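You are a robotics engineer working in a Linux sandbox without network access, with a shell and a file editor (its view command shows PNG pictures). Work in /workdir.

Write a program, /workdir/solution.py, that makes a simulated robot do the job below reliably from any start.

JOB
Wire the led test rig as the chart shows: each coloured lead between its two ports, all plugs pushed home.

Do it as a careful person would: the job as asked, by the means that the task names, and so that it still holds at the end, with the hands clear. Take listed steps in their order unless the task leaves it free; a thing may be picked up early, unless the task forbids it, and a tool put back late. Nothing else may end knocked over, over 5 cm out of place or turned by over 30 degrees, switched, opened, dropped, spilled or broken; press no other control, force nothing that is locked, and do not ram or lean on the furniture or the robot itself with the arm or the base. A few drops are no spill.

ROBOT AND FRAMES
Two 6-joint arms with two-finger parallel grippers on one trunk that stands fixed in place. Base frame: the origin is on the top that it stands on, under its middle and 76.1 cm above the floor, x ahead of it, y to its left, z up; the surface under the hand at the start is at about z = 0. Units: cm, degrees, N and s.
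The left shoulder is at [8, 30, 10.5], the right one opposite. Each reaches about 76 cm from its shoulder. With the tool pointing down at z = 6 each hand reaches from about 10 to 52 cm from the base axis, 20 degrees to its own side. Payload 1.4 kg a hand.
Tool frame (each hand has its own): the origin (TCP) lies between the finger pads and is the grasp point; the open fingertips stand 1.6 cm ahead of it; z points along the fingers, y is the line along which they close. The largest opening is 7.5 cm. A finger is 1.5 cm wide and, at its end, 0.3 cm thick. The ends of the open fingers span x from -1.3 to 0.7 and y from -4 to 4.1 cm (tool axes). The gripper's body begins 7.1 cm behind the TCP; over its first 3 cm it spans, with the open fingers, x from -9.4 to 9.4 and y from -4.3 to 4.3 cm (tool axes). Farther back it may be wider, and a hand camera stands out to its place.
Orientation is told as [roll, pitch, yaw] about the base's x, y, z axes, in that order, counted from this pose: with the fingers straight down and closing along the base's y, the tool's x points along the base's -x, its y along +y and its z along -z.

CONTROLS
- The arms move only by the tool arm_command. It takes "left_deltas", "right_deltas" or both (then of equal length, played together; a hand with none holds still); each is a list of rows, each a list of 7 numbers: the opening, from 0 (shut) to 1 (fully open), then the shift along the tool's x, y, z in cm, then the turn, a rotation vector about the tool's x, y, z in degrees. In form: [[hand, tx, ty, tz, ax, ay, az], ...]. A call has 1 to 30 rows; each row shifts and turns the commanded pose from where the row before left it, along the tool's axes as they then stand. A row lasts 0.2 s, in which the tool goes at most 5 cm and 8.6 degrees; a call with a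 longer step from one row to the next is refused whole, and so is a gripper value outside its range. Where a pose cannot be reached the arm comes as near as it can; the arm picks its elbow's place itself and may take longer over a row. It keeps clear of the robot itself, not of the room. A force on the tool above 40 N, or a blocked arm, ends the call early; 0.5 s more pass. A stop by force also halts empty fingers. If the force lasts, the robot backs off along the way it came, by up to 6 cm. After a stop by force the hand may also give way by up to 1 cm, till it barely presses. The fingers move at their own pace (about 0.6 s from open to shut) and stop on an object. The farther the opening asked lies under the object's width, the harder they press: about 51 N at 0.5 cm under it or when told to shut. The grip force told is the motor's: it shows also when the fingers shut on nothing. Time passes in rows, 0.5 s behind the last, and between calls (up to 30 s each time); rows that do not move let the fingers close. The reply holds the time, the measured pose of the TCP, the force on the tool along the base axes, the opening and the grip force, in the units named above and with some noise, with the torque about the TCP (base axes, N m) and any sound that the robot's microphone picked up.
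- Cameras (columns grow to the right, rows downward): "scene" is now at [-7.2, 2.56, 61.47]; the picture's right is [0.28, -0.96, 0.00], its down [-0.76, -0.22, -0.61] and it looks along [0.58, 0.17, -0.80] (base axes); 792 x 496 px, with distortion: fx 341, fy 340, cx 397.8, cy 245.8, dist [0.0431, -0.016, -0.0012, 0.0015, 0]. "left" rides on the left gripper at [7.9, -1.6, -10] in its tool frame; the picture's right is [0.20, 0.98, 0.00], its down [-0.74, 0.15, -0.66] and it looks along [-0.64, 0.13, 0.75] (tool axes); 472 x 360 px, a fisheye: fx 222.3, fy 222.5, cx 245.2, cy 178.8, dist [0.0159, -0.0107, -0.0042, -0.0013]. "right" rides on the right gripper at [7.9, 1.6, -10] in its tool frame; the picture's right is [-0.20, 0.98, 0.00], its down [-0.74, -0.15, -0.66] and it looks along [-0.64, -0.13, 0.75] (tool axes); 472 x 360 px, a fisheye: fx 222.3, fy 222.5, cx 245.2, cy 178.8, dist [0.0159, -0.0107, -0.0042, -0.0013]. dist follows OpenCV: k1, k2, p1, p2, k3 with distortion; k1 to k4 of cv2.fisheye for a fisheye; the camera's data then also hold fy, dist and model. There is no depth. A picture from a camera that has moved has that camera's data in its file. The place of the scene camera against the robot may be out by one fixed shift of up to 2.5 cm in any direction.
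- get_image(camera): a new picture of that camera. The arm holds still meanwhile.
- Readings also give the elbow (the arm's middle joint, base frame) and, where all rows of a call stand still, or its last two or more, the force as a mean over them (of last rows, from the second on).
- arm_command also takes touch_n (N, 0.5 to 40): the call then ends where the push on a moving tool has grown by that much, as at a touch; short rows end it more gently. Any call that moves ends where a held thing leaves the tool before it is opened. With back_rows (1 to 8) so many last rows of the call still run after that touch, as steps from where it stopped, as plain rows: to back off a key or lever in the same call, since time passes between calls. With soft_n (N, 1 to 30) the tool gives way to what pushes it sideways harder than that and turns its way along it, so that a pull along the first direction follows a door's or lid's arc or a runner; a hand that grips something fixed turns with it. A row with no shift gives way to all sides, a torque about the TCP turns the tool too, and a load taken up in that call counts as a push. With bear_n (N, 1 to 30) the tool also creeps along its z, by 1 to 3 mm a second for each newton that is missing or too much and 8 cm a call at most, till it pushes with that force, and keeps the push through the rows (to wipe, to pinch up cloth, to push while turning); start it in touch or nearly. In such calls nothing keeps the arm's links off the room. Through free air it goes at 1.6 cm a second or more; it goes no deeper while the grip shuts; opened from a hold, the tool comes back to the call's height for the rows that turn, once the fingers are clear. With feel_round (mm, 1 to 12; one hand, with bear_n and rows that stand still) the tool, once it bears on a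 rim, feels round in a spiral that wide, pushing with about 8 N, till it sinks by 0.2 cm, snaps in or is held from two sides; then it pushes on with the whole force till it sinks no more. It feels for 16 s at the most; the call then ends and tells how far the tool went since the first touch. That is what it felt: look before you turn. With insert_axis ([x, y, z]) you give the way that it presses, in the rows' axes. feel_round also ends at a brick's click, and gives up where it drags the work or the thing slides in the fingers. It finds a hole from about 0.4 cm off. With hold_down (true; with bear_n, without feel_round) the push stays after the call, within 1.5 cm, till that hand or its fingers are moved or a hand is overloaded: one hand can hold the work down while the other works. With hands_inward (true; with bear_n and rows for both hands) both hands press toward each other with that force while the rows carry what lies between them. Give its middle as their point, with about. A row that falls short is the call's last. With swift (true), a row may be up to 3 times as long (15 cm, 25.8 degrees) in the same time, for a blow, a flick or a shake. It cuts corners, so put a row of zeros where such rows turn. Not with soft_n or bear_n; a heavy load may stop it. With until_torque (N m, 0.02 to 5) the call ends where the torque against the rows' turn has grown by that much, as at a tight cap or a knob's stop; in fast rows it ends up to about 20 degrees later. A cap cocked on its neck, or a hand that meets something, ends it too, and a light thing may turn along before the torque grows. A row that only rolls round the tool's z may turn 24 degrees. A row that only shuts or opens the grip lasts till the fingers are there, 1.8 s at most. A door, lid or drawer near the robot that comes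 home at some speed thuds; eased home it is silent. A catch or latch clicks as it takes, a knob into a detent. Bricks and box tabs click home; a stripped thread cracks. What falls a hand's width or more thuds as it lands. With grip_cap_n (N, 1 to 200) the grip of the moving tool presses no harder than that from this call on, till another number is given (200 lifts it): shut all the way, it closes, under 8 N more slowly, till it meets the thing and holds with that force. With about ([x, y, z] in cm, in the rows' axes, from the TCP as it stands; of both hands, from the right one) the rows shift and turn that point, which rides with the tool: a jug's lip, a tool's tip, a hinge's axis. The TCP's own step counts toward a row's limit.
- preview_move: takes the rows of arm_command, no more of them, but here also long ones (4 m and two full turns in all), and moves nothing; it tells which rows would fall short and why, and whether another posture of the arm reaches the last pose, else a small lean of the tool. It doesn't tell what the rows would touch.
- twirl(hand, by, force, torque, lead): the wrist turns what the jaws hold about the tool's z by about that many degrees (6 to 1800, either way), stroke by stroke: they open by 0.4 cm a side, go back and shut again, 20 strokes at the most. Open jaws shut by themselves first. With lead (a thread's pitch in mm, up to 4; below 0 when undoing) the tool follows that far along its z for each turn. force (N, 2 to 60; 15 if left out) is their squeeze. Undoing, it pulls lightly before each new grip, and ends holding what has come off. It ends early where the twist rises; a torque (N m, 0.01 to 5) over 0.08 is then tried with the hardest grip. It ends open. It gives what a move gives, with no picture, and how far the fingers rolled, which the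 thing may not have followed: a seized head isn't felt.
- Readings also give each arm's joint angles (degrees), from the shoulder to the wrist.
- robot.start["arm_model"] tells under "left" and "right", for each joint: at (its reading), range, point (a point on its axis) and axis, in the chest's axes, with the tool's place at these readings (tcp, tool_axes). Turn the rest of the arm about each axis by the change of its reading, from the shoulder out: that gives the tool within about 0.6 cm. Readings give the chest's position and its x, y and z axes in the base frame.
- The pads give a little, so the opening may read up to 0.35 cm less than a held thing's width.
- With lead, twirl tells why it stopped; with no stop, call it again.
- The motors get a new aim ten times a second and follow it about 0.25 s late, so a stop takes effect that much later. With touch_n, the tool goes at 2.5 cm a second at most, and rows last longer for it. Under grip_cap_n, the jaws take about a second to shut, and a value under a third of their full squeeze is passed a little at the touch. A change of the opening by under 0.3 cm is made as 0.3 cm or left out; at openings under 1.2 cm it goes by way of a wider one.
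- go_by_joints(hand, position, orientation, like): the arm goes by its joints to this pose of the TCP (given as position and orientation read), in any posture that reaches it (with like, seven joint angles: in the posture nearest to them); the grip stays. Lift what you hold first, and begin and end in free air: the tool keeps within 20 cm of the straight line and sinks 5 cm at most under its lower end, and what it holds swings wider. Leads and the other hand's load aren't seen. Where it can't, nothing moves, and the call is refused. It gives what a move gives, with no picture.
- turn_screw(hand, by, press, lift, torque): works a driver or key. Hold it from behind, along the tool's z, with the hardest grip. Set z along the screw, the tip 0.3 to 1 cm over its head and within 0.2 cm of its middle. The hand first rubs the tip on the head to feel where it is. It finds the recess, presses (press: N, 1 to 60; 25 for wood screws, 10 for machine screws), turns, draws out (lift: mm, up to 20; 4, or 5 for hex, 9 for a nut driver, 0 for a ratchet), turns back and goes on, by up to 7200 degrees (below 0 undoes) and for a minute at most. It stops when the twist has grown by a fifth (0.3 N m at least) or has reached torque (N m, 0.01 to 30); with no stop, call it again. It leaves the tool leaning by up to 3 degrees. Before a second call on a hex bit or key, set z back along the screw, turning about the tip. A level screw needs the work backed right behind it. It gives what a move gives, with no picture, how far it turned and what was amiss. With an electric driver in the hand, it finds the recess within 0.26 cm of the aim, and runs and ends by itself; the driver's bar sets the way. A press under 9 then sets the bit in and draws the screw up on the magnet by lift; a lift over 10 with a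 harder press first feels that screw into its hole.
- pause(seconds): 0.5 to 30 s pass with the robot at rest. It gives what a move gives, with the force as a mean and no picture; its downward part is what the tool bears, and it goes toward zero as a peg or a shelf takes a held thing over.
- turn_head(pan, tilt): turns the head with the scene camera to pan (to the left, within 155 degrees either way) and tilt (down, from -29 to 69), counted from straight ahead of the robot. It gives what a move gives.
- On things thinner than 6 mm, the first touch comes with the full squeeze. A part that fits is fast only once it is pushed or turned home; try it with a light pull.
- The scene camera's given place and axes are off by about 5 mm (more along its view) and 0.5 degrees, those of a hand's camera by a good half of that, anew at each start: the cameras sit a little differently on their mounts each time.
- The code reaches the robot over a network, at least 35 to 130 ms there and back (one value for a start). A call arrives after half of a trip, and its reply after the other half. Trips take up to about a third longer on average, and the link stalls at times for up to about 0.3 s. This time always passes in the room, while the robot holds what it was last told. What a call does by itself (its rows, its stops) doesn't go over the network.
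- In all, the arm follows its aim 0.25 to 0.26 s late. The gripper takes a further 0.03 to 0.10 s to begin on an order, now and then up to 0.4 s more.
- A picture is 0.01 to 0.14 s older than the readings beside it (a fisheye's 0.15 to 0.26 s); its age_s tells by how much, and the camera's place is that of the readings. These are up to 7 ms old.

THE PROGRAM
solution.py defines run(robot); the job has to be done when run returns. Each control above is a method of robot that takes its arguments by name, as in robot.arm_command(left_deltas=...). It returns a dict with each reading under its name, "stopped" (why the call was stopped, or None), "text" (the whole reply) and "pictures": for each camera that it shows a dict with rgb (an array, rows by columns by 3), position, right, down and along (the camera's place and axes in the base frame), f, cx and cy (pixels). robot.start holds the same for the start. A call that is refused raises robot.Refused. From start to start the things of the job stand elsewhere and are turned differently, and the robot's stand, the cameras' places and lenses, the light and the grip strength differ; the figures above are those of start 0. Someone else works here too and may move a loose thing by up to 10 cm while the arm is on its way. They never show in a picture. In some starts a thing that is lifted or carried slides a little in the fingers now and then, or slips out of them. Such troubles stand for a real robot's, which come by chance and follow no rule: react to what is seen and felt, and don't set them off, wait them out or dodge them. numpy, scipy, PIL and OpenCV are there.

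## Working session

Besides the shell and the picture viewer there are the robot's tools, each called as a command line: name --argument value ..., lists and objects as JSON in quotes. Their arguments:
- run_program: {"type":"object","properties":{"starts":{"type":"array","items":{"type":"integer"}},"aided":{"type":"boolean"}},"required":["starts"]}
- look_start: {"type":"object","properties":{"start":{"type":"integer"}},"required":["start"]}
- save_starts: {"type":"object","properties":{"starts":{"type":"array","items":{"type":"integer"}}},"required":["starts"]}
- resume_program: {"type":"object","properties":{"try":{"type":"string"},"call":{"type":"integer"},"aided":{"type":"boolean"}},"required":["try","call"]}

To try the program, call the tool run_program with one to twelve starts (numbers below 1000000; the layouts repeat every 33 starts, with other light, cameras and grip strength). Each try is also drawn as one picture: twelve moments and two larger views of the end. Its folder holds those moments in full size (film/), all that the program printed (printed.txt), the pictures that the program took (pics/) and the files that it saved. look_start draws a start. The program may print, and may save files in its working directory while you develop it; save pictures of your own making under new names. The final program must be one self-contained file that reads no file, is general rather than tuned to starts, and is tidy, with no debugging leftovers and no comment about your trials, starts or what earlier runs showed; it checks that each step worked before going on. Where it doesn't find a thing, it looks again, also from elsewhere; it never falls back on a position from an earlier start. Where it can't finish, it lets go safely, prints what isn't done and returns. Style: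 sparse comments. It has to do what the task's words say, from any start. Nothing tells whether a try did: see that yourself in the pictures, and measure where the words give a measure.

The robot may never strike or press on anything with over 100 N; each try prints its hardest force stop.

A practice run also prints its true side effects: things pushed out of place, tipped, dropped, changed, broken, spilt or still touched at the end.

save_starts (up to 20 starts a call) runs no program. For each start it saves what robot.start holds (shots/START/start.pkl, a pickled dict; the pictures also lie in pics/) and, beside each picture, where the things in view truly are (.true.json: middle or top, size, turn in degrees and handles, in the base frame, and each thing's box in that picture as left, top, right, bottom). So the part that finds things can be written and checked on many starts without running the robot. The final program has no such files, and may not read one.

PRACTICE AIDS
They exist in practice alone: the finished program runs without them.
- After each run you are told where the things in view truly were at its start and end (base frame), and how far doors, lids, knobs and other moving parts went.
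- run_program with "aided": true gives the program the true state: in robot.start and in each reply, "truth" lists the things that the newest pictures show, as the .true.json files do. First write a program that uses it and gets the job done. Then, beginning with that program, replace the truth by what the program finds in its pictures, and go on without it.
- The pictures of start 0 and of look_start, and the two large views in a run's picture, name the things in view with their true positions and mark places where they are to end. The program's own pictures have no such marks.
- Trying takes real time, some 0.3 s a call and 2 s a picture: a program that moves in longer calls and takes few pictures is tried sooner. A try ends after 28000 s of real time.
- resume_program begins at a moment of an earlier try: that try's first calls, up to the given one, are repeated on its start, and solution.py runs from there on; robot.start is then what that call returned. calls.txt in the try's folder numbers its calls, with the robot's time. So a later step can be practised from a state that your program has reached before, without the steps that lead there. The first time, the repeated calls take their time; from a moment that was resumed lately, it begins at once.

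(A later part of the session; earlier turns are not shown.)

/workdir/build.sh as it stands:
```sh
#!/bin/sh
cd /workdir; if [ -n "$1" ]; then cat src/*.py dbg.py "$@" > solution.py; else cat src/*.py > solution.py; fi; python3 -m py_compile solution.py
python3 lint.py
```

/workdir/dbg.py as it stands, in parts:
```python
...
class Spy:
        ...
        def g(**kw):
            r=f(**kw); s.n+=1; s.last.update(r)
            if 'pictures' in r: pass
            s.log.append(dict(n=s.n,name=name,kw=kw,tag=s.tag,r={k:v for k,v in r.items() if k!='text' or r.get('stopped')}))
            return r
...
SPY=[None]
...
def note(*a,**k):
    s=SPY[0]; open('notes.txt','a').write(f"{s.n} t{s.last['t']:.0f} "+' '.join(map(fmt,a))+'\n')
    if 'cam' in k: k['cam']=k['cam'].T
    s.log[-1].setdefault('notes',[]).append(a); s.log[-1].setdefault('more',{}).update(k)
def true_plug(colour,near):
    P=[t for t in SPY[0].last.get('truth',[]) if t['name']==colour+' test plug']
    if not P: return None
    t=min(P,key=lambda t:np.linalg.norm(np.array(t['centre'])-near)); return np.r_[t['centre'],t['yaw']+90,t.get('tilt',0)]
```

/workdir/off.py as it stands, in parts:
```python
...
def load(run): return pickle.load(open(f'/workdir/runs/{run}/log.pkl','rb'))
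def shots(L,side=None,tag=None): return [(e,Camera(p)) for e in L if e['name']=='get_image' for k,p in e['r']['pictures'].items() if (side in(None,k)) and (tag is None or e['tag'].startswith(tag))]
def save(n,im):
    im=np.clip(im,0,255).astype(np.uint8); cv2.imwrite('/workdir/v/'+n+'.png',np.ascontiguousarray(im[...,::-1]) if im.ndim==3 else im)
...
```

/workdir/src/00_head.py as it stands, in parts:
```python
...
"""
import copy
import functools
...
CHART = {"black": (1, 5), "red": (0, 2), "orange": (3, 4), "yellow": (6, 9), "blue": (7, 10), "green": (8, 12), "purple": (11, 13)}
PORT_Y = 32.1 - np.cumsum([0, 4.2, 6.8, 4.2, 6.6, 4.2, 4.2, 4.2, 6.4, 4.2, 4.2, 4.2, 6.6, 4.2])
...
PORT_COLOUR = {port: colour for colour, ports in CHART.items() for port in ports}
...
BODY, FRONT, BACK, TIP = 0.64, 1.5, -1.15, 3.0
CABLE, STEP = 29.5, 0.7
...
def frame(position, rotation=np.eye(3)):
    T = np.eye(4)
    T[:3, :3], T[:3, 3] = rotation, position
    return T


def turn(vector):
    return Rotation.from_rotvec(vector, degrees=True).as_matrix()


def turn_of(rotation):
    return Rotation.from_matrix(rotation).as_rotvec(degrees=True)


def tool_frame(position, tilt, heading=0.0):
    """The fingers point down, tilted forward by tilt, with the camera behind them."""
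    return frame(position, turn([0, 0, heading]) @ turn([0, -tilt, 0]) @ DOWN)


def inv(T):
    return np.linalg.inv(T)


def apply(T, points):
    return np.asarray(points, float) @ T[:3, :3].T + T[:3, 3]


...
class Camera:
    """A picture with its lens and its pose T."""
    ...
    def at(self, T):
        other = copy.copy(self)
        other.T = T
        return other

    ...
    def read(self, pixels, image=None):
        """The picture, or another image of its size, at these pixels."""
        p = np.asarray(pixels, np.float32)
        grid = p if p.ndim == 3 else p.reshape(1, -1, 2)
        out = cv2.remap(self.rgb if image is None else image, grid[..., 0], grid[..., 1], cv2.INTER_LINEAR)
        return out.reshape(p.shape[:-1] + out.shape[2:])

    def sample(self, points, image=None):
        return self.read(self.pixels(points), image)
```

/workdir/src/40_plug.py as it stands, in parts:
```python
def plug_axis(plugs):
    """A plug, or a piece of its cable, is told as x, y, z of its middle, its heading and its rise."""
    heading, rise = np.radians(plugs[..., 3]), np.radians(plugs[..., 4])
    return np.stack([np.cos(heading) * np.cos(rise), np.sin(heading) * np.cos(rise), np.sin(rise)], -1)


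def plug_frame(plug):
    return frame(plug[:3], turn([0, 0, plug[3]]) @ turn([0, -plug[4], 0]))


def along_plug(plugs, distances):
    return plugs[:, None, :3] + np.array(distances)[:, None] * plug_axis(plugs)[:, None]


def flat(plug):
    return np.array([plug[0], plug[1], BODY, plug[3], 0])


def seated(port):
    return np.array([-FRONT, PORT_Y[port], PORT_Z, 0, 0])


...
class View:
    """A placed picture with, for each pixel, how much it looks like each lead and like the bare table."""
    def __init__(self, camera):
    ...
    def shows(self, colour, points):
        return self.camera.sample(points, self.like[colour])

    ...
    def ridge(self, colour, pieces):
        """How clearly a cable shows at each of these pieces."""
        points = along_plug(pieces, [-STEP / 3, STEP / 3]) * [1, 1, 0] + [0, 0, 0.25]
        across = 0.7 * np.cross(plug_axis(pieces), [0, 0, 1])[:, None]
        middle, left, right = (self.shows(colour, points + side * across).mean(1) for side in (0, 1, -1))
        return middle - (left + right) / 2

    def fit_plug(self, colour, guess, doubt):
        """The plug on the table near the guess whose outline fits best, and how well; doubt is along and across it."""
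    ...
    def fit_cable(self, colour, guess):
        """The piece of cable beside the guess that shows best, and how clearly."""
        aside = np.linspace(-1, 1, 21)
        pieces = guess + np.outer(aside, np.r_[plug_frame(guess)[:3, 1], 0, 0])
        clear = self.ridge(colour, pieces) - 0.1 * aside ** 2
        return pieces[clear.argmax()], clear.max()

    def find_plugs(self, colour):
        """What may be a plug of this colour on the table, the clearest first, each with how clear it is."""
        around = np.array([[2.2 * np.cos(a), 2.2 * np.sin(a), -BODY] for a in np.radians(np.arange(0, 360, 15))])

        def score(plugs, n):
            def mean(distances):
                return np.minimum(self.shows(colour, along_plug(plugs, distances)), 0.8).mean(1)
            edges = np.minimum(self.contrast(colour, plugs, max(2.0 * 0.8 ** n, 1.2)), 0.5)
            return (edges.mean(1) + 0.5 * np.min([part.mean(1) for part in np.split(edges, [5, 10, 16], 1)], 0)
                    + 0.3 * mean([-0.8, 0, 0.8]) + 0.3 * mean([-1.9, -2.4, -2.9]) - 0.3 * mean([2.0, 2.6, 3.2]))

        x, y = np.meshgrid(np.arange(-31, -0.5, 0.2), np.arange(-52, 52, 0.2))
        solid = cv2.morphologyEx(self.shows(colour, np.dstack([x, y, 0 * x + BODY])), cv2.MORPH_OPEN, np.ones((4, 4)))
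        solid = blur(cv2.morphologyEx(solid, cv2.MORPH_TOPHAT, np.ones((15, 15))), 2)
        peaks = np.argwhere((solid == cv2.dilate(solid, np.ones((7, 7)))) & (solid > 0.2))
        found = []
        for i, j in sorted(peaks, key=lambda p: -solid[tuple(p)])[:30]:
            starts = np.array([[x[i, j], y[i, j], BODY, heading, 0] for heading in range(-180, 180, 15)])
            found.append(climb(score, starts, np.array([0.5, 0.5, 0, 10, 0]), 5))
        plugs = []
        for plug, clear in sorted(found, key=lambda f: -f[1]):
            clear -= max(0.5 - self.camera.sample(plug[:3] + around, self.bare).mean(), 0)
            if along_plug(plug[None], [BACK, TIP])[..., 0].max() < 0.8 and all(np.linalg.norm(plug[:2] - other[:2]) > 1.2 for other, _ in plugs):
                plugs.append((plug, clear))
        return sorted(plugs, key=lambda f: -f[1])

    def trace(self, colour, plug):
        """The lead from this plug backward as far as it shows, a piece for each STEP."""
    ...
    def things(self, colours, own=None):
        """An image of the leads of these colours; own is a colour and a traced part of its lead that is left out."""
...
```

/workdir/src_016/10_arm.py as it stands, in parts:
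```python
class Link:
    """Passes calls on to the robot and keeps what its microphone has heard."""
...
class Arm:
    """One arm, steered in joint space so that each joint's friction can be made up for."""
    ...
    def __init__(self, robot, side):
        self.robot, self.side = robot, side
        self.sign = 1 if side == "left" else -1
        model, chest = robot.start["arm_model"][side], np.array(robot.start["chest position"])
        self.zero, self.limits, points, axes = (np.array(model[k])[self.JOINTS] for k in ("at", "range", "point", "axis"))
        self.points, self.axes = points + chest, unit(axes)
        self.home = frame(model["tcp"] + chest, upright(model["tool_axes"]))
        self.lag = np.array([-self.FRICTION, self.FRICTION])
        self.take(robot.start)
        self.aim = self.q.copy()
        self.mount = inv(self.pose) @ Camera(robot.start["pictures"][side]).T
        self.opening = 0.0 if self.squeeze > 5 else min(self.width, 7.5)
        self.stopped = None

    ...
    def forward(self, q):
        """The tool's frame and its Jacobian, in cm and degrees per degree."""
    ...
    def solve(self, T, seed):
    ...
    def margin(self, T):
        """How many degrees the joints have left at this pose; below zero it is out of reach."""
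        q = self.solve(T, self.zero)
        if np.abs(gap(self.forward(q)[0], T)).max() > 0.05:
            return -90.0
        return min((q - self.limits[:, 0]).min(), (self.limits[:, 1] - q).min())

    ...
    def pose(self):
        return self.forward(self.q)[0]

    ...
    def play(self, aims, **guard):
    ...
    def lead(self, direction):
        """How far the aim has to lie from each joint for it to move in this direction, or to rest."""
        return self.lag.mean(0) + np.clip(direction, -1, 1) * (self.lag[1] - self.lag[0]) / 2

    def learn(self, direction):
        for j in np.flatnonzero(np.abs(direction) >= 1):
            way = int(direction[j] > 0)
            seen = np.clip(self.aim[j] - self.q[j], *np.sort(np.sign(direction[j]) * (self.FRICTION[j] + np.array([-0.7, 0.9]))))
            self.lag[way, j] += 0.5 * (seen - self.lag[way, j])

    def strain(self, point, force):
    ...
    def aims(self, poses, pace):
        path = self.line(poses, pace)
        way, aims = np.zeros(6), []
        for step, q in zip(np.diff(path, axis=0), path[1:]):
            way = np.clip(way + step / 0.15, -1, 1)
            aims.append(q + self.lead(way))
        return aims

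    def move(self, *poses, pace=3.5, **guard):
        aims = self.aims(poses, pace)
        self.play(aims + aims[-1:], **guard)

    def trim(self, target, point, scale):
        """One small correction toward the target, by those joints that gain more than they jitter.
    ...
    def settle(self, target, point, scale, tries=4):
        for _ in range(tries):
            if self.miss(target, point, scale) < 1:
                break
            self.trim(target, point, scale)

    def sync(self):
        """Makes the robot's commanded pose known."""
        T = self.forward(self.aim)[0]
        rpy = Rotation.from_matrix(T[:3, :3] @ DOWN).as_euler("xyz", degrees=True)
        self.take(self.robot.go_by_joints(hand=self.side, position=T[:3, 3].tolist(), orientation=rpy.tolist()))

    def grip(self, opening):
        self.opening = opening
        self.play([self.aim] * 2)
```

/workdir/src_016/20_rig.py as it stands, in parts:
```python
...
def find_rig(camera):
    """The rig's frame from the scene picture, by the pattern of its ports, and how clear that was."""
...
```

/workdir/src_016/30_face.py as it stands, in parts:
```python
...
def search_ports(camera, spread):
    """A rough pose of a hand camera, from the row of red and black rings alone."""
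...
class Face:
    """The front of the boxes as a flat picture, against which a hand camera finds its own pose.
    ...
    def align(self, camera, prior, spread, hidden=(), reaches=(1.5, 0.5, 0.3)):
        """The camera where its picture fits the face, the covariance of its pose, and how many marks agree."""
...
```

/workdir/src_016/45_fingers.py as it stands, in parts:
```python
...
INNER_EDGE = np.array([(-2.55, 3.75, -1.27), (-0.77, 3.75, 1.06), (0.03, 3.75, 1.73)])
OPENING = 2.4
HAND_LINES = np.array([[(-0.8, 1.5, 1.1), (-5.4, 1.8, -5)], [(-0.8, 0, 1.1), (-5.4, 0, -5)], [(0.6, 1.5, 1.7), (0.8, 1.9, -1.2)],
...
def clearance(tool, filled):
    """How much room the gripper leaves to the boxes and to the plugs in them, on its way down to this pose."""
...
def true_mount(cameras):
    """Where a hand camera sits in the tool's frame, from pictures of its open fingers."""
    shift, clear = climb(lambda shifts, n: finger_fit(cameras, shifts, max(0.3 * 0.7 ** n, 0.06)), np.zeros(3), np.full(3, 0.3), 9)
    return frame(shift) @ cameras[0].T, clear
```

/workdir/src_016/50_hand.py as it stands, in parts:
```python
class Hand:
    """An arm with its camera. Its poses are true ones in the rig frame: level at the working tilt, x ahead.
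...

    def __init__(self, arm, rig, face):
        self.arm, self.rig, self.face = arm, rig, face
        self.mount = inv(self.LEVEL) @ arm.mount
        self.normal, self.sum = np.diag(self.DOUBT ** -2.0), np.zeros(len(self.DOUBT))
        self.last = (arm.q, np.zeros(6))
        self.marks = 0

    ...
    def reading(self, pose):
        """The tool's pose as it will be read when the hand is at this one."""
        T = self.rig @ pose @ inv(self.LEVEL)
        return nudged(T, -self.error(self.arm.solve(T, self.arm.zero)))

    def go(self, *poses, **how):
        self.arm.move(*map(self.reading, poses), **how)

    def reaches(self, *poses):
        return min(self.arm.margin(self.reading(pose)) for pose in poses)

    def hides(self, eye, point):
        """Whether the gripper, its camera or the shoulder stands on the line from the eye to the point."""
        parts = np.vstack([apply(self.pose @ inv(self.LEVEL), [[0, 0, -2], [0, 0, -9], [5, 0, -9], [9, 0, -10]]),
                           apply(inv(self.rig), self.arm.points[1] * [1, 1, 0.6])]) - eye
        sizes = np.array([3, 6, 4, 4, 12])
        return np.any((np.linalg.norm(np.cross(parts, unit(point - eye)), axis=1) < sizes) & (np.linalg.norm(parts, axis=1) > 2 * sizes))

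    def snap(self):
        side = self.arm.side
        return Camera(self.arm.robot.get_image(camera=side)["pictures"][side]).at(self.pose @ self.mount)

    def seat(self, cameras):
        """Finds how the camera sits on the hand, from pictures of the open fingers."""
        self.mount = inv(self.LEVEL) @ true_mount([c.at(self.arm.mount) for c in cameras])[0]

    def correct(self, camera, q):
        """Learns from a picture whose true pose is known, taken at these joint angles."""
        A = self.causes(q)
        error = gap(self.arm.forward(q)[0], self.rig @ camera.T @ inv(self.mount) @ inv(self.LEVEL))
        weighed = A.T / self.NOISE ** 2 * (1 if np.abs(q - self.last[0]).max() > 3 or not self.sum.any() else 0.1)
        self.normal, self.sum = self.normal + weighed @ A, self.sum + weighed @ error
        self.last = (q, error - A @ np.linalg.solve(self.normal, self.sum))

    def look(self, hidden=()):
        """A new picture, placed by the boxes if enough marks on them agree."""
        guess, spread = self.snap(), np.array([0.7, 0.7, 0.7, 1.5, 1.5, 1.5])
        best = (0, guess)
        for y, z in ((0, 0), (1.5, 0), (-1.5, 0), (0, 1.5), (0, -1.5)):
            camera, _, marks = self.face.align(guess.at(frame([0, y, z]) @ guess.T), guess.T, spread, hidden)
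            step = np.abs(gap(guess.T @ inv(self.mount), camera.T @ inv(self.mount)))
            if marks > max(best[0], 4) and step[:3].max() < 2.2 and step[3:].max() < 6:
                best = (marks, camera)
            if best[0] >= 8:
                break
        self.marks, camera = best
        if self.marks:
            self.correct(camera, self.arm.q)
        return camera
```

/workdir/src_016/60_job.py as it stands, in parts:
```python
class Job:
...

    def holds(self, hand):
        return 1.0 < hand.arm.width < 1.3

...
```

View /workdir/v/b.png

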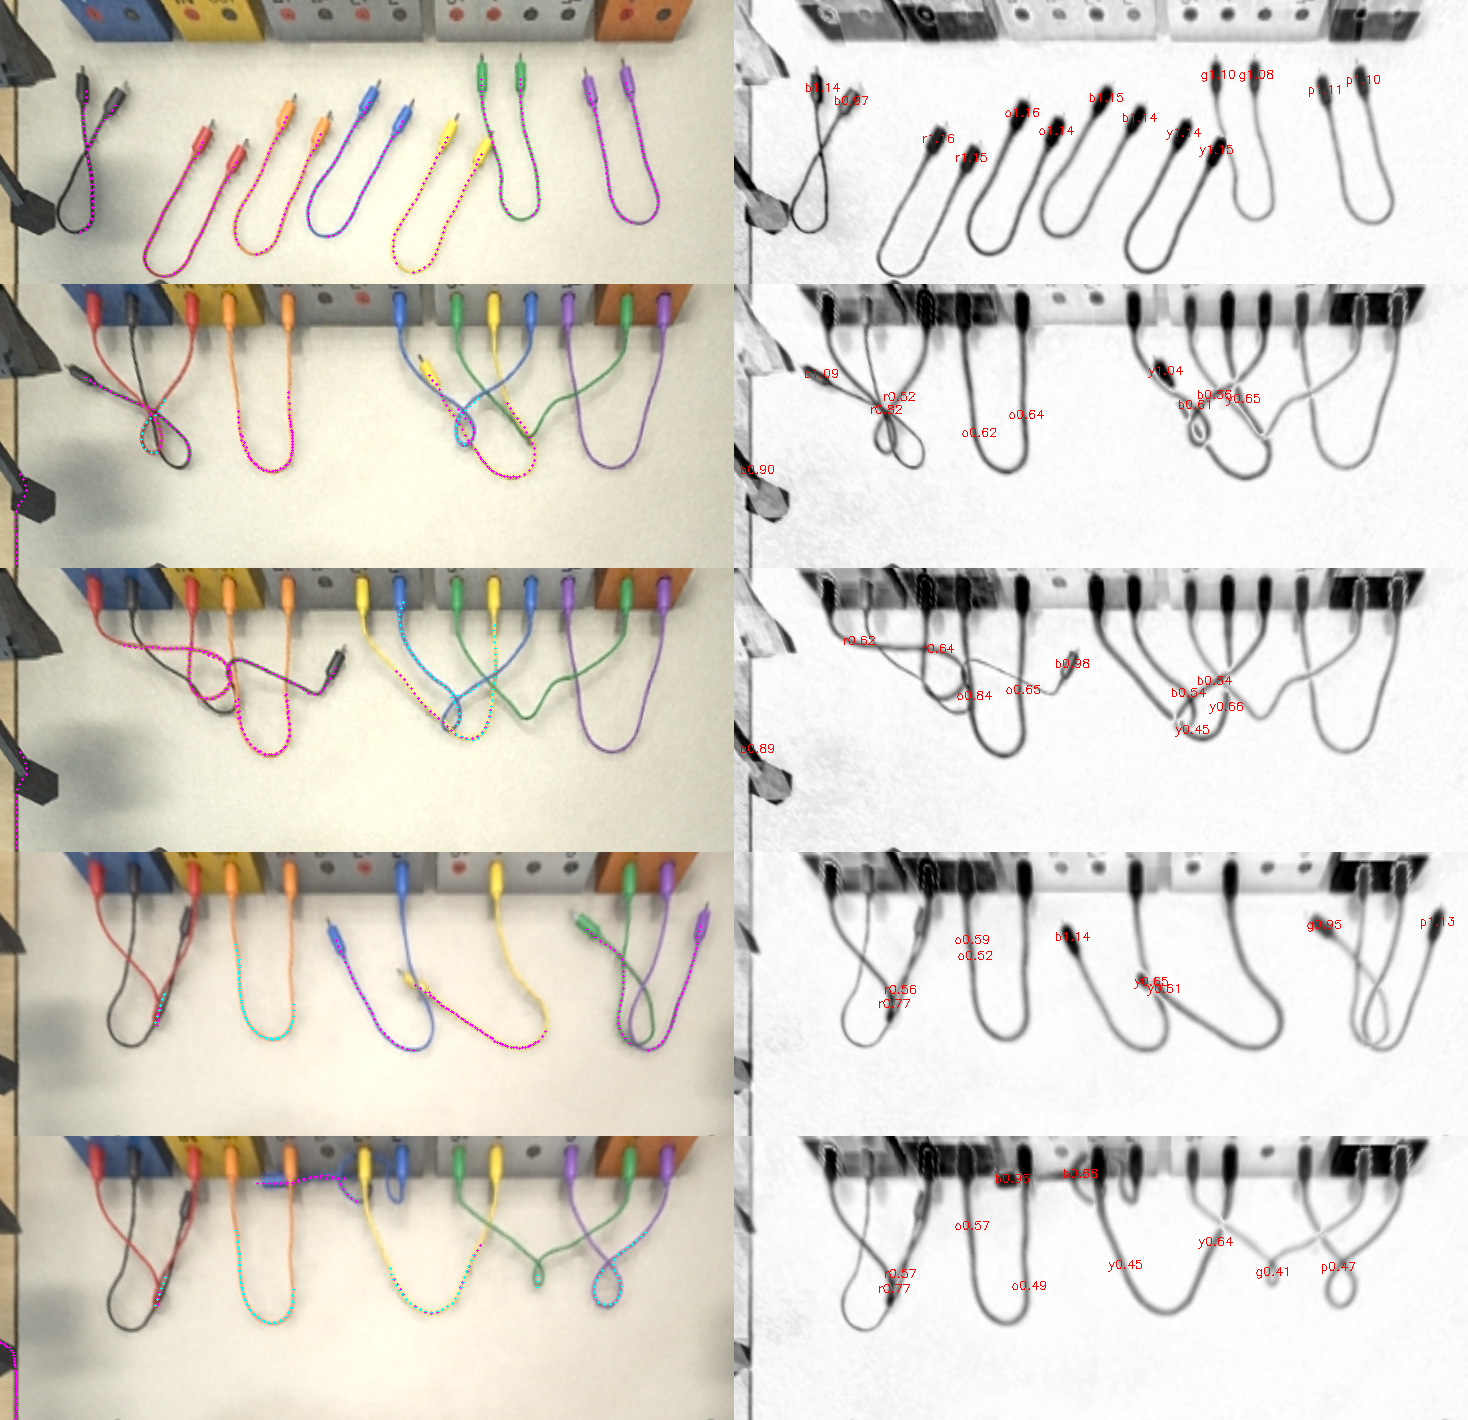

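```bash
cd /workdir; python3 - <<'E'
p='src/40_plug.py'; s=open(p).read()
s=s.replace('''            clear -= max(0.5 - self.camera.sample(plug[:3] + around, self.bare).mean(), 0)
''','''            onward = np.array([np.r_[along_plug(plug[None], [FRONT])[0, 0], plug[3] + bend, 0] for bend in range(-40, 41, 10)])
            clear -= 0.6 * min(self.shows(colour, along_plug(onward, [0.8, 1.4, 2.0, 2.6]) - [0, 0, 0.3]).min(1).max(), 0.6)
            clear -= max(0.5 - self.camera.sample(plug[:3] + around, self.bare).mean(), 0)
''')
open(p,'w').write(s)

p='src/10_arm.py'; s=open(p).read()
s=s.replace('''        self.lag = np.array([-self.FRICTION, self.FRICTION])
''','''        self.lag, self.load = np.array([-self.FRICTION, self.FRICTION]), np.zeros(6)
''')
s=s.replace('return self.lag.mean(0) + np.clip','return self.load + self.lag.mean(0) + np.clip')
s=s.replace('''            seen = np.clip(self.aim[j] - self.q[j], *np.sort(np.sign(direction[j]) * (self.FRICTION[j] + np.array([-0.7, 0.9]))))
            self.lag[way, j] += 0.5 * (seen - self.lag[way, j])
''','''            bounds = np.sort(np.sign(direction[j]) * (self.FRICTION[j] + np.array([-0.7, 0.9])))
            surprise = np.clip(self.aim[j] - self.load[j] - self.q[j], *bounds) - self.lag[way, j]
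            self.lag[way, j] += 0.5 * surprise
            if self.load.any():
                self.lag[1 - way, j] += 0.5 * surprise
''')
s=s.replace('''    def grip(self, opening):
        self.opening = opening
        self.play([self.aim] * 2)
''','''    def grip(self, opening, squeeze=200):
        self.opening = opening
        self.play([self.aim] * 2, grip_cap_n=squeeze)

    def ease(self):
        self.load = np.zeros(6)
        self.play(list(np.linspace(self.aim, self.q, 4)[1:]))
''')
open(p,'w').write(s)

p='src/50_hand.py'; s=open(p).read()
s=s.replace('''    def __init__(self, arm, rig, face):
        self.arm, self.rig, self.face = arm, rig, face
''','''    def __init__(self, arm, rig, face, filled):
        self.arm, self.rig, self.face, self.filled = arm, rig, face, filled
''')
s=s.replace('def look(self, hidden=()):','def look(self, *hidden):')
s=s.replace('guess.T, spread, hidden)','guess.T, spread, {*self.filled, *hidden})')
open(p,'w').write(s)
E
cat > src/52_fitter.py <<'E'


GRIP = np.array([1.05, 0, -1.08])
PARKED = {side: tool_frame([27, sign * 36, 18], TILT) for side, sign in (("left", 1), ("right", -1))}


def over(plug, height=0.0, skew=0):
    """The hand's pose for taking a plug or a piece of cable, so much higher and turned against it."""
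    return frame(plug[:3] + [0, 0, height], turn([0, 0, plug[3] + skew])) @ frame(-GRIP)


def raised(pose, height):
    return frame([0, 0, height]) @ pose


class Fitter(Hand):
    """A hand that takes plugs up and sets them into ports; held is the plug's frame in the hand."""

    FREE = np.array([0.3, 0.06, 0.1, 2.0, 1.5, 1.5])
    TOUCHING = np.array([0.08, 0.06, 0.08, 2.0, 1.5, 1.5])
    HOME = 1.4
    SNAG = 14
    held = frame(GRIP)

    def park(self):
        self.arm.opening = 0
        self.arm.move(PARKED[self.arm.side])
        self.arm.sync()

    def leave(self):
        """Lets go, rises and parks."""
        if self.arm.opening < OPENING:
            self.arm.grip(OPENING)
        here = self.pose
        self.go(here @ frame([-0.5, 0, 2.5]), raised(here, max(13.5 - here[2, 3], 3)) @ frame([-1.5, 0, 0]), pace=2)
        self.park()

    def bear(self, point, force):
        """From now on this point of the hand presses with this force."""
        self.arm.load = self.arm.strain(apply(self.LEVEL, point), self.rig[:3, :3] @ force)

    def descend(self, low):
        """Goes down between the cables that hang from the ports; shut fingers let none in between them."""
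        x, y = apply(low, [0.7, 0, 0])[:2]
        beside = min([y - PORT_Y[port] for port in self.filled] + [np.inf], key=abs)
        aside = np.sign(beside) * 2.1 - beside
        way = [frame([0, aside, 3.8]) @ low, frame([0, aside, -0.3]) @ low] if abs(beside) < 2.1 and x > -11 else []
        self.go(*way, low, pace=2)

    def sight_plug(self, colour, plug, skew):
        """Brings the hand down over the plug and measures how it lies."""
        self.go(over(plug, 11, skew), over(plug, 6, skew))
        view = View(self.look())
        plug, clear = view.fit_plug(colour, plug, np.array([0.6, 0.6, 0, 6, 8]))
        note("pick", colour, 6, plug, clear, self.marks, skew, cam=view.camera, plug=plug)
        if clear > 0.12:
            self.descend(over(flat(plug), 2.2, skew))
            view = View(self.look())
            plug, clear = view.fit_plug(colour, plug, np.array([0.1, 0.3, 0, 3, 4]))
            note("pick", colour, 2, plug, clear, self.marks, skew, cam=view.camera, plug=plug)
        return flat(plug) if clear > 0.12 else None

    def sight_cable(self, colour, piece, skew):
        self.go(over(piece, 11, skew), over(piece, 5, skew))
        view = View(self.look())
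        piece, clear = view.fit_cable(colour, piece)
        note("cable", colour, piece, clear, self.marks, skew, cam=view.camera)
        if clear < 0.1:
            return None
        self.descend(over(piece, 2.2, skew))
        return piece

    def straddle(self, plug, skew, height):
        """Opens the fingers just above the thing and lowers them on both sides of it."""
        above = over(plug, 1.5, skew)
        self.go(above, pace=2)
        self.arm.settle(self.reading(above), np.zeros(3), np.array([0.3, 0.12, 0.2, 3, 3, 2]), 2)
        self.arm.grip(OPENING)
        self.go(over(plug, height, skew), pace=0.7)

    def note_hold(self, plug, skew=0):
        camera = self.look()
        self.held = frame(apply(inv(self.pose), plug[:3]) * [1, 0, 1], turn([0, 0, -skew]) @ turn([0, -turn_of(self.pose[:3, :3].T @ plug_frame(plug)[:3, :3] @ turn([0, 0, skew]))[1] * -1, 0]))
        note("shut", self.held[:3, 3], self.arm.width, self.arm.stopped, self.arm.force, cam=camera, mount=self.mount)

    def holds(self):
        return 1.0 < self.arm.width < 1.3

    def take_plug(self, plug, skew):
        """The cable often props a plug up: it is pressed flat in a light grip before it is held fast."""
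        self.straddle(plug, skew, 0.3)
        self.arm.grip(0, squeeze=3)
        note("light", self.arm.width, self.arm.squeeze, self.pose[2, 3], truth=true_near(self, plug))
        self.bear(GRIP, [0, 0, -9])
        self.go(over(plug, -0.1, skew), pace=0.15)
        note("flat", self.arm.width, self.arm.force, self.pose[2, 3])
        self.arm.grip(0)
        self.note_hold(plug, skew)
        self.arm.ease()
        return self.holds()

    def take_cable(self, piece, skew):
        self.straddle(piece, skew, -0.3)
        self.arm.grip(0)
        note("pinch", self.arm.width)
        return 0.1 < self.arm.width < 0.6

    def carry(self, *poses):
        """Stops where the lead catches on something."""
        self.go(*poses, pace=2.5, touch_n=self.SNAG)
        note("carry", self.arm.stopped, self.arm.width, self.arm.force)
        return not self.arm.stopped

    def put(self, spot):
        low = plug_frame(spot) @ inv(self.held)
        self.carry(raised(low, max(self.pose[2, 3] - low[2, 3], 2)), low)

    def at_port(self, port, depth, y=0.0, z=0.0):
        """The hand's pose with the pin's tip so deep in the port and so far off its middle."""
        return frame(PORTS[port] + [depth - TIP, y, z]) @ inv(self.held)

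    @property
    def tip(self):
        return apply(self.held, [TIP, 0, 0])

    def miss(self, port):
        return apply(self.pose, self.tip) - PORTS[port]

    def say(self, tag, port, **more):
        P = self.pose @ self.held
        note(tag, PORT_COLOUR[port], port, self.miss(port), turn_of(P[:3, :3]), "true", true_plug(PORT_COLOUR[port], apply(self.rig, P[:3, 3])), "F", self.arm.force, self.marks, **more)

    def aim(self, port, start):
        self.look(port)
        self.go(self.at_port(port, *start), pace=1)
        for _ in range(2):
            self.say("aim", port, cam=self.look(port), mount=self.mount)
            if np.all(np.abs(self.miss(port) - start) < [0.4, 0.12, 0.2]):
                break
            self.arm.settle(self.reading(self.at_port(port, *start)), apply(self.LEVEL, self.tip), self.FREE, 2)

    def feel(self, port, aside, span):
        """Sets the pin lightly on the ring above the hole and strokes down; tells whether it caught in the hole."""
        arm = self.arm
        self.aim(port, (-0.8, aside, span))
        self.go(self.at_port(port, 0.3, aside, span), pace=0.3)
        lag, caught = arm.lag.copy(), False
        self.bear(self.tip, [3, 0, 0])
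        arm.play([arm.q + arm.lead(0)] * 2)
        self.say("touch", port, cam=self.look(port), mount=self.mount)
        touch = now = self.miss(port)
        for z in np.arange(span - 0.1, -span - 0.35, -0.2):
            arm.trim(self.reading(self.at_port(port, now[0], aside, z)), apply(self.LEVEL, self.tip), self.TOUCHING)
            now = self.miss(port)
            self.say("stroke%.2f" % z, port)
            caught = now[0] > touch[0] + 0.25 or now[2] > z + 0.45
            if caught:
                break
        arm.lag, arm.load = lag, np.zeros(6)
        note("felt", caught)
        return caught

    def push(self, port, least):
        """Pushes ever harder along the port's axis till the plug snaps home, unless it goes less far than least."""
        arm, sounds, start = self.arm, self.arm.robot.sounds, self.miss(port)
        snaps, rest = sounds.count("snap"), arm.aims([self.reading(self.at_port(port, self.HOME, *start[1:]))], 3)[-1]
        strain = arm.strain(apply(self.LEVEL, self.tip), self.rig[:3, 0])
        most = max(f for f in range(33) if np.linalg.norm(gap(arm.pose, arm.forward(rest + f * strain)[0])[:3]) < 17.5)
        for force in (6, 12, 17, 22, 27, 32):
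            arm.play([rest + min(force, most) * strain] * 2)
            self.say("push%d" % force, port)
            went, home = self.miss(port) - start, sounds.count("snap") > snaps
            note("lead", arm.stopped, most, home)
            inside = np.abs(went[1:]).max() < 1.2 and (force != 12 or went[0] > least)
            if home or not inside:
                break
        arm.ease()
        self.say("eased", port)
        return home, home or inside

    def insert(self, port):
        """Tells whether the plug is home, and whether it is in the port at all."""
        for aside, span in ((0, 0.35), (0, 0.55), (0.2, 0.75), (-0.2, 0.75)):
            if self.feel(port, aside, span) and self.holds():
                home, inside = self.push(port, 0.4)
                if inside:
                    return home, inside
            self.go(frame([-1.5, 0, 0]) @ self.pose, self.at_port(port, -1.8), pace=1)
            if not self.holds():
                break
        return False, False

    def press(self, port):
        """Takes hold of a plug that sits in its port and pushes it; tells whether it snapped home."""
        plug = seated(port) - [0.4, 0, 0, 0, 0]
        self.go(over(plug, 8), over(plug, 3))
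        self.look()
        self.straddle(plug, 0, -0.2)
        self.arm.grip(0)
        self.note_hold(plug)
        return self.holds() and self.push(port, -1)[0]
E
python3 - <<'E'
p='/workdir/src/52_fitter.py'; s=open(p).read()
a=s.index('    def note_hold'); b=s.index('    def holds')
s=s[:a]+'''    def note_hold(self, plug, skew=0):
        """The fingers have set the plug's side and heading; its place along them and its rise are as it lay."""
        camera = self.look()
        held = inv(self.pose) @ plug_frame(plug)
        rise = np.degrees(np.arcsin((held[:3, :3] @ turn([0, 0, skew]))[2, 0]))
        self.held = frame(held[:3, 3] * [1, 0, 1], turn([0, -rise, 0]) @ turn([0, 0, -skew]))
        note("shut", np.r_[self.held[:3, 3], rise], self.arm.width, self.arm.stopped, self.arm.force, cam=camera, mount=self.mount)

'''+s[b:]
open(p,'w').write(s)
E
cat > r1.py <<'E'
from off import *
S,L=load('016_start0')
class R: start=S
arm=Arm(R,'left')
for tilt in (40,25):
  for h in (0,45,-45,90,-90):
    print('tilt',tilt,'heading',h)
    for x in (20,24,28,34,40):
        print(x,''.join('#' if min(arm.margin(tool_frame([x,y,z],tilt,h)) for z in(1.7,12))>3 else '.' for y in range(56,-30,-2)))
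print('  ',''.join('|' if y%10==0 else ' ' for y in range(56,-30,-2)),'50..-20')
E
python3 r1.py
```

```text
tilt 40 heading 0
20 #####################################......
24 #####################################......
28 #####################################......
34 ####################################.......
40 ###################################........
tilt 40 heading 45
20 #################..........................
24 #######################....................
28 #########################..................
34 ##########################.................
40 ##########################.................
tilt 40 heading -45
20 ..........################################.
24 ....######################################.
28 ..#######################################..
34 .#######################################...
40 .#####################################.....
tilt 40 heading 90
20 ###########................................
24 ############...............................
28 #############..............................
34 ##############.............................
40 #############..............................
tilt 40 heading -90
20 ................###########################
24 ...............###########################.
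28 ..............###########################..
34 .............##########################....
40 ..............#######################......
tilt 25 heading 0
20 ###################################........
24 ###################################........
28 ###################################........
34 ##################################.........
40 ################################...........
tilt 25 heading 45
20 ##########################.................
24 ###########################................
28 ############################...............
34 ############################...............
40 ###########################................
tilt 25 heading -45
20 .######################################....
24 ######################################.....
28 ######################################.....
34 ####################################.......
40 ##################################.........
tilt 25 heading 90
20 #############..............................
24 ###############............................
28 #################..........................
34 #################..........................
40 ################...........................
tilt 25 heading -90
20 ..............#########################....
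24 ............##########################.....
28 ..........###########################......
34 ..........##########################.......
40 ...........######################..........
      |    |    |    |    |    |    |    |     50..-20
```

```bash
cd /workdir; python3 - <<'E'
p='src/52_fitter.py'; s=open(p).read()
s=s.replace('turn([0, -rise, 0]) @ turn([0, 0, -skew]))','turn([0, -rise, 0]) @ turn([0, 0, flip(skew)]))')
s=s.replace('''def raised(''','''def flip(skew):
    """Shutting fingers turn what they take into line with them, one way round or the other."""
    return 180 * (abs(skew) > 90)


def raised(''')
s=s.replace('''    def put(self, spot):
        low = plug_frame(spot) @ inv(self.held)
        self.carry(raised(low, max(self.pose[2, 3] - low[2, 3], 2)), low)
''','''    def put(self, low):
        return self.carry(raised(low, max(self.pose[2, 3] - low[2, 3], 1.2)), low)
''')
open(p,'w').write(s)
p='src/45_fingers.py'; s=open(p).read()
s=s.replace('OPENING = 2.4','OPENING = 2.2')
open(p,'w').write(s)
E
cat > src/55_plan.py <<'E'


def course(first, second):
    """Where a lead between these plugs comes to lie, seen from above."""
    plugs = np.array([first, second])
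    a, d = along_plug(plugs, [-2.3])[:, 0, :2]
    b, c = [a, d] - plug_axis(plugs)[:, :2] * np.sqrt(max(CABLE ** 2 - (a - d) @ (a - d), 1)) / 1.65
    t = np.linspace(0, 1, 30)[:, None]
    return np.vstack([first[:2], (1 - t) ** 3 * a + 3 * t * (1 - t) * ((1 - t) * b + t * c) + t ** 3 * d, second[:2]])


def cover(curve, plug):
    """How likely a cable along the curve is to be in the way of fingers that take the plug."""
    return np.exp(-cdist(curve, along_plug(plug[None], [-1.5, -0.5, 0.5])[0, :, :2], "sqeuclidean").min() / 4)


def landing(first, second, port):
    """Where the second plug of a lead is drawn to when the first is put into this port."""
    side = np.sign(second[1] - first[1])
    ahead, toward = -FRONT - first[0], side * (PORT_Y[port] - first[1])
    return np.array([min(second[0] + max(0.5 * ahead - 1.4, 0), -TIP), second[1] + side * (0.15 * ahead + 0.13 * toward),
                     BODY, side * np.clip(8 + 0.9 * ahead - 3.9 * toward, -40, 100), 0])


def plan(loose, wired):
    """The colour, plug and port to begin with, in the order of the loose leads that buries the fewest plugs."""
    curves = {colour: course(*map(seated, ports)) for colour, ports in CHART.items()}
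    ways = {colour: [] for colour in loose}
    for colour, ends in loose.items():
        for (first, second), (port, last) in itertools.product(itertools.permutations(ends), itertools.permutations(CHART[colour])):
            drawn = landing(first, second, port)
            crossed = (second[1] - first[1]) * (PORT_Y[last] - PORT_Y[port]) < 0
            own = cover(course(seated(port), drawn)[:12], drawn) + 0.3 * crossed + 0.3 * (drawn[3] / 60) ** 2
            others = {other: cover(curve, first) + cover(curve, drawn) + 0.2 * (cdist(curve, course(*ends)).min() < 1)
                      for other, curve in curves.items()}
            ways[colour].append((own, others, first, port))

    @functools.lru_cache(None)
    def best(done):
        return min(((own + sum(others[other] for other in done) + best(done | {colour})[0], (colour, first, port))
                    for colour in loose if colour not in done for own, others, first, port in ways[colour]),
                   key=lambda way: way[0], default=(0, None))
    return best(frozenset(wired))[1]


class LooseEnd:
    """A plug on the table, its cable as far as that shows, and what lies round them."""

    FOOT = np.array(list(itertools.product(np.linspace(-1.2, 0.2, 5), np.linspace(-1.15, 1.15, 7), [-0.2])))
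    ABOVE = np.array(list(itertools.product(np.linspace(-2.4, 0, 5), np.linspace(-1.1, 1.1, 5), [1.4, 2.6])))

    def __init__(self, view, colour, plug, filled):
        self.view, self.colour, self.plug = view, colour, plug
        self.path = view.trace(colour, plug)
        self.lying = view.things(CHART, (colour, self.path))
        self.hanging = view.things({PORT_COLOUR[port] for port in filled}, (colour, self.path))
        self.anchors = [along_plug(seated(port)[None], [BACK])[0, 0] for port in CHART[colour] if port in filled]

    def crowd(self, piece, skew=0):
        """How clearly something else shows where the fingers would come down."""
        T, sample = plug_frame(piece + [0, 0, 0, skew, 0]), self.view.camera.sample
        above = sample(apply(T, self.ABOVE), self.hanging).max() if piece[0] > -10 else 0
        return min(max(sample(apply(T, self.FOOT), self.lying).max(), above), 0.6)

    def grasps(self):
        """Each way to take the plug or its cable: its cost, the length of lead ahead of it, the piece and the skew."""
        for i, piece in enumerate(self.path):
            faint = 0 if i == 0 else max(0.25 - self.view.ridge(self.colour, piece[None])[0], 0)
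            for skew in (0, 20, -20, 180, 160, -160) if i == 0 else (0, 25, -25, 45, -45, 180, 145, -145) * (i > 2):
                askew = abs(abs(skew) - flip(skew)) / 150 + flip(skew) / 400
                yield 2 * self.crowd(piece, skew) + 3 * faint + 0.03 * i + askew, i * STEP, piece, skew

    def spots(self, piece, length):
        """Each place to draw the plug to by this piece of its lead: its cost, the plug there and the piece there."""
        for x, y, heading in itertools.product(np.arange(-20, -6.5), self.plug[1] + np.arange(-9, 9.5), (0, 45, -45, 85, -85)):
            spot = np.array([x, y, BODY, heading, 0])
            end = np.r_[spot[:3] - length * plug_axis(spot), heading, 0]
            ahead, aside = (end - piece)[:3] @ plug_frame(piece)[:3, :2]
            if np.hypot(ahead, aside) > 2.5 and all(np.linalg.norm(end[:3] - a) < CABLE - length - 3 for a in self.anchors):
                crossing = self.view.camera.sample(np.linspace(piece[:3], end[:3], 20), self.hanging).max()
                effort = 0.02 * abs(ahead) + 0.02 * (1 + length / 3) * (abs(aside) + 2 * max(ahead, 0)) + abs(heading) / 60
                yield 2 * self.crowd(spot) + min(crossing, 0.5) + effort, spot, end
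E
cat > src/60_job.py <<'E'


class Job:
    CLEAR, FAINT, CROWDED = 0.6, 0.3, 0.3

    def __init__(self, robot):
        self.robot, self.face = Link(robot), Face()
        self.arms = [Arm(self.robot, side) for side in ("left", "right")]
        self.filled, self.home, self.doubtful = set(), set(), []
        self.tries, self.presses, self.failed, self.unseen = collections.Counter(), collections.Counter(), [], []
        self.pops, self.last_port = 0, 0

    def picture(self):
        return Camera(self.robot.get_image(camera="scene")["pictures"]["scene"])

    def survey(self):
        for arm in self.arms:
            arm.move(tool_frame([39, arm.sign * 29.5, 16], 8), tool_frame([34, arm.sign * 31, 18], 20), PARKED[arm.side])
            arm.sync()
        self.robot.turn_head(pan=0, tilt=50)
        camera = self.picture()
        rig = find_rig(camera)[0]
        camera = camera.at(inv(rig) @ camera.T)
        self.eye = self.face.align(camera, camera.T, np.array([1.5, 1.5, 1.5, 0.4, 0.4, 0.4]))[0].T
        self.hands, cameras = [Fitter(arm, rig, self.face, self.filled) for arm in self.arms], []
        spread = np.array([1.5, 1.2, 1.2, 3.5, 3, 3])
        for hand in self.hands:
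            views = []
            for y in (8, 25):
                hand.go(frame([-8, hand.arm.sign * y, 12.5], turn([0, -20, 0])))
                guess = hand.snap()
                camera, _, marks = self.face.align(search_ports(guess, spread), guess.T, spread, reaches=(0.6, 0.4, 0.3))
                views.append((camera, hand.arm.q))
            hand.seat([camera for camera, _ in views])
            for camera, q in views:
                hand.correct(camera, q)
                cameras.append(camera)
            hand.park()
        self.face.learn(cameras)

    @staticmethod
    def near(places, colour, point):
        return sum(other == colour and np.linalg.norm(place[:2] - point[:2]) < 1.5 for other, place in places)

    def loose(self, view, colour, least):
        """The plugs of this lead that are in no port and show at least so clearly."""
        found = [(clear - 0.25 * self.near(self.unseen, colour, plug), plug) for plug, clear in view.find_plugs(colour)
                 if not any(hand.hides(view.eye, plug[:3]) for hand in self.hands)]
        found.sort(key=lambda f: -f[0])
        note("loose", colour, *[np.r_[p[[0, 1, 3]], c] for c, p in found[:3]], cam=view.camera)
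        return [plug for clear, plug in found if clear > least][:len(set(CHART[colour]) - self.filled)]

    def search(self, colour):
        """Looks for a plug of this lead with the hands' cameras, from along the row of boxes."""
        middle = PORT_Y[list(CHART[colour])].mean()
        for y in sorted((-33, -20, -7, 7, 20, 33), key=lambda y: abs(y - middle)):
            pose = frame([-11, y, 13], turn([0, 15, 0]))
            hand = max(self.hands, key=lambda hand: hand.reaches(pose))
            hand.go(pose)
            view = View(hand.look())
            hand.park()
            plugs = [plug for plug in self.loose(view, colour, self.CLEAR) if abs(plug[1] - y) < 12]
            note("search", colour, y, len(plugs))
            if plugs:
                return plugs[0]
        return None

    def choose(self, view):
        """The next plug with its colour and its port; a lead is finished before another is begun."""
        free = {colour: sorted(set(ports) - self.filled) for colour, ports in CHART.items()}
        left = [colour for colour in CHART if free[colour] and self.tries[colour] < 14]
        if not left:
            return None
        turns = min(self.tries[colour] // 7 for colour in left)
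        ends = {colour: self.loose(view, colour, self.CLEAR) for colour in left if self.tries[colour] // 7 == turns}
        begun = [colour for colour in ends if len(free[colour]) == 1]
        whole = {colour: plugs for colour, plugs in ends.items() if len(plugs) == 2}
        if whole and not begun:
            return plan(whole, [colour for colour in CHART if not free[colour]])
        colour = (begun or list(ends))[0]
        plug = (ends[colour] or [self.search(colour)])[0]
        if plug is None:
            plug = (self.loose(view, colour, self.FAINT) or [None])[0]
        return colour, plug, None if plug is None else min(free[colour], key=lambda port: abs(PORT_Y[port] - plug[1]))

    def hand_for(self, low, *goals):
        """The hand that best reaches down to this pose and on to the goals, if there is room for it."""
        if clearance(low @ inv(Hand.LEVEL), self.filled) < 0.3:
            return None
        ease = [hand.reaches(low, raised(low, 10), *goals) for hand in self.hands]
        return self.hands[int(np.argmax(ease))] if max(ease) > 3 else None

    def spot_for(self, hand, end, piece, length, skew, port):
        """The hand's pose at the best free place to which it can draw the plug, best one from where the port is in reach."""
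        spots, goal = sorted(end.spots(piece, length), key=lambda spot: spot[0]), over(seated(port))
        for goals in ([goal], []):
            for cost, spot, there in spots[:300] if goals else spots:
                low = over(there, 0, flip(skew))
                if hand.reaches(low) > 3 and clearance(low @ inv(Hand.LEVEL), self.filled) > 0.3 and self.hand_for(over(spot), *goals):
                    note("spot", spot, cost)
                    return low
        return None

    def fetch(self, end, port):
        """Draws a plug into the open, by its body or by a free piece of its cable."""
        def cost(grasp):
            return grasp[0] + 0.6 * self.near(self.failed, end.colour, grasp[2])
        for total, length, piece, skew in sorted(end.grasps(), key=cost):
            hand = self.hand_for(over(piece, 0, skew))
            low = hand and self.spot_for(hand, end, piece, length, skew, port)
            if low is not None:
                break
        else:
            return note("no grasp")
        note("tug", end.colour, end.plug, low[:3, 3], length, skew, total, end.crowd(end.plug), path=end.path)
        self.failed.append((end.colour, piece))
        seen = (hand.sight_cable if length else hand.sight_plug)(end.colour, piece, skew)
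        if seen is None:
            self.unseen.append((end.colour, end.plug))
        elif (hand.take_cable if length else hand.take_plug)(seen, skew):
            if hand.carry(hand.pose @ frame([-1.5 if abs(skew) < 90 else 0, 0, 1])):
                hand.put(low)
        hand.leave()

    def wire(self, hand, end, skew, port):
        note("wire", end.colour, end.plug, end.crowd(end.plug, skew), port)
        self.failed.append((end.colour, end.plug))
        plug = hand.sight_plug(end.colour, end.plug, skew)
        if plug is None:
            self.unseen.append((end.colour, end.plug))
        elif hand.take_plug(plug, skew):
            covered = end.crowd(np.r_[along_plug(plug[None], [2])[0, 0], plug[3:]]) > self.CROWDED
            here, back = hand.pose, 3.5 if covered else 2
            lifted = here @ frame([1 - back, 0, 0.3]), here @ frame([-back, 0, 1.5]), here @ frame([-back, 0, 6.5])
            if hand.carry(*lifted, hand.at_port(port, -2, z=3.5), hand.at_port(port, -2, z=0.3)):
                home, inside = hand.insert(port)
                self.record(port, home, inside)
                if not inside:
                    self.lay_down(hand, end.view, port)
            elif hand.holds():
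                hand.go(raised(hand.pose, lifted[-1][2, 3] - hand.pose[2, 3]), *lifted[::-1], pace=2)
        hand.leave()

    def lay_down(self, hand, view, port):
        """Backs away from the port with the plug and lays it on a free place near it."""
        if hand.holds():
            hand.go(frame([-4.5, 0, 0]) @ hand.pose, pace=1)
            plug = flat(seated(port)) - [6, 0, 0, 0, 0]
            low = self.spot_for(hand, LooseEnd(view, PORT_COLOUR[port], plug, self.filled), flat(seated(port)), 0, 0, port)
            hand.put(over(plug) if low is None else low)

    def record(self, port, home, inside):
        for ports, member in ((self.home, home), (self.filled, inside)):
            (ports.add if member else ports.discard)(port)

    def press(self, view, port):
        """Pushes a plug home with a new grip; one that still won't go is drawn out again."""
        note("press", PORT_COLOUR[port], port)
        hand, was_home = max(self.hands, key=lambda hand: hand.reaches(over(seated(port)))), port in self.home
        self.presses[port] += not was_home
        home, inside = hand.press(port), hand.holds()
        if was_home and (home or not inside):
            self.pops += 1
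        if inside and not (home or was_home) and self.presses[port] % 2 == 0:
            inside = False
            self.lay_down(hand, view, port)
        self.record(port, inside and (home or was_home), inside)
        hand.leave()

    def shown(self, view, port):
        return view.shows(PORT_COLOUR[port], along_plug(seated(port)[None], [-0.8, -0.3, 0.2])).mean()

    def suspect(self, view):
        """A port whose plug isn't known to be home: it hasn't snapped in, or a plug was heard popping out."""
        pops = self.robot.sounds.count("pop")
        if pops > self.pops and not self.doubtful:
            self.doubtful = sorted(self.home, key=lambda port: (self.shown(view, port) > 0.25, abs(port - self.last_port)))
        if pops <= self.pops:
            self.doubtful = []
        if len(self.doubtful) == 1:
            self.pops = pops
        return self.doubtful.pop(0) if self.doubtful else min(self.filled - self.home, default=None)

    def step(self):
        view = View(self.picture().at(self.eye))
        note("shown", np.array([self.shown(view, port) for port in range(14)]), sorted(self.filled), cam=view.camera)
        port = self.suspect(view)
        if port is not None:
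            self.press(view, port)
            return True
        choice = self.choose(view)
        if choice is None:
            return False
        colour, plug, self.last_port = choice
        self.tries[colour] += 1 if plug is not None else 4
        if plug is None:
            self.last_port = 0
            return True
        end, port = LooseEnd(view, colour, plug, self.filled), self.last_port
        fetched = sum(other == colour for other, _ in self.failed[-3:]) == 3 and self.tries[colour] % 2
        for skew in (0, 20, -20):
            hand = self.hand_for(over(plug, 0, skew), over(seated(port)))
            if hand and (fetched or end.crowd(plug, skew) < self.CROWDED and not self.near(self.failed, colour, plug)):
                self.wire(hand, end, skew, port)
                break
        else:
            self.fetch(end, port)
        return True
E
sed -i 's/^import copy/import collections\nimport copy/' src/00_head.py
cat >> dbg.py <<'E'
def true_near(hand,plug):
    P=[t for t in SPY[0].last.get('truth',[]) if 'plug' in t['name']]
    return P
E
sed -i 's/, truth=true_near(self, plug))/)/' src/52_fitter.py
cat > e11.py <<'E'
def run(robot):
    robot=Spy(robot); SPY[0]=robot
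    try:
        job=Job(robot); job.survey()
        for n in range(STEPS):
            if not job.step(): break
            note('filled',len(job.filled),job.robot.sounds.count('pop'))
        job.picture(); print(n,sorted(set(range(14))-job.home),'pops',job.robot.sounds.count('pop'))
    finally: robot.save()
E
echo "STEPS=3" > steps.py; ./build.sh steps.py e11.py
cat > t24.py <<'E'
from off import *
import time
# offline decisions on logged scene pictures
notes=[]
def note(*a,**k): notes.append(a)
class R:
    def __init__(s,S): s.start=S
for a in sys.argv[1:]:
    run,ns=a.split(':'); S,L=load(run); sc=shots(L,'scene'); eye=[e['more']['cam'] for e,c in sc if 'cam' in e.get('more',{})][0]
    rig=find_rig(sc[0][1])[0]
    for n in ns.split(','):
        e,c=min(sc,key=lambda s:abs(s[0]['n']-int(n))); V=View(c.at(eye)); J=Job(R(S)); J.hands=[Fitter(a,rig,J.face,J.filled) for a in J.arms]
        for a in J.arms: a.q=a.solve(PARKED[a.side],a.zero)
        sh=np.array([J.shown(V,p) for p in range(14)]); print(run,e['n'],sh); J.filled|=set(np.flatnonzero(sh>.3).tolist()); J.search=lambda c:None
        t=time.time(); ch=J.choose(V); print('  choice',ch,'%.1f'%(time.time()-t))
        for col in CHART:
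            for p in J.loose(V,col,.6):
                E=LooseEnd(V,col,p,J.filled); cr=E.crowd(p); o=f"  {col} {p[[0,1,3]].round()} {cr:.2f}"
                if cr>.3:
                    t=time.time(); port=[q for q in CHART[col] if q not in J.filled][0]
                    for total,length,piece,skew in sorted(E.grasps(),key=lambda g:g[0]):
                        h=J.hand_for(over(piece,0,skew)); low=h and J.spot_for(h,E,piece,length,skew,port)
                        if low is not None: o+=f" tug s{length:.1f} skew{skew} cost{total:.2f} at{piece[[0,1,3]].round()} spot{notes[-1][1][[0,1,3]].round()} {notes[-1][2]:.2f} t{time.time()-t:.1f}"; break
                    print(o)
E
python3 t24.py 016_start0:19,94,462,608 016_start13:19,463,793
```

```text
unused: ['run', 'time', 'true_near']
016_start0 19 [0.   0.19 0.   0.09 0.   0.32 0.   0.1  0.01 0.   0.08 0.   0.   0.  ]Traceback (most recent call last):
  File "/workdir/t24.py", line 15, in <module>
    t=time.time(); ch=J.choose(V); print('  choice',ch,'%.1f'%(time.time()-t))
                      ~~~~~~~~^^^
  File "sol", line 1078, in choose
  File "sol", line 1053, in loose
NameError: name 'note' is not defined. Did you mean: 'None'?
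```

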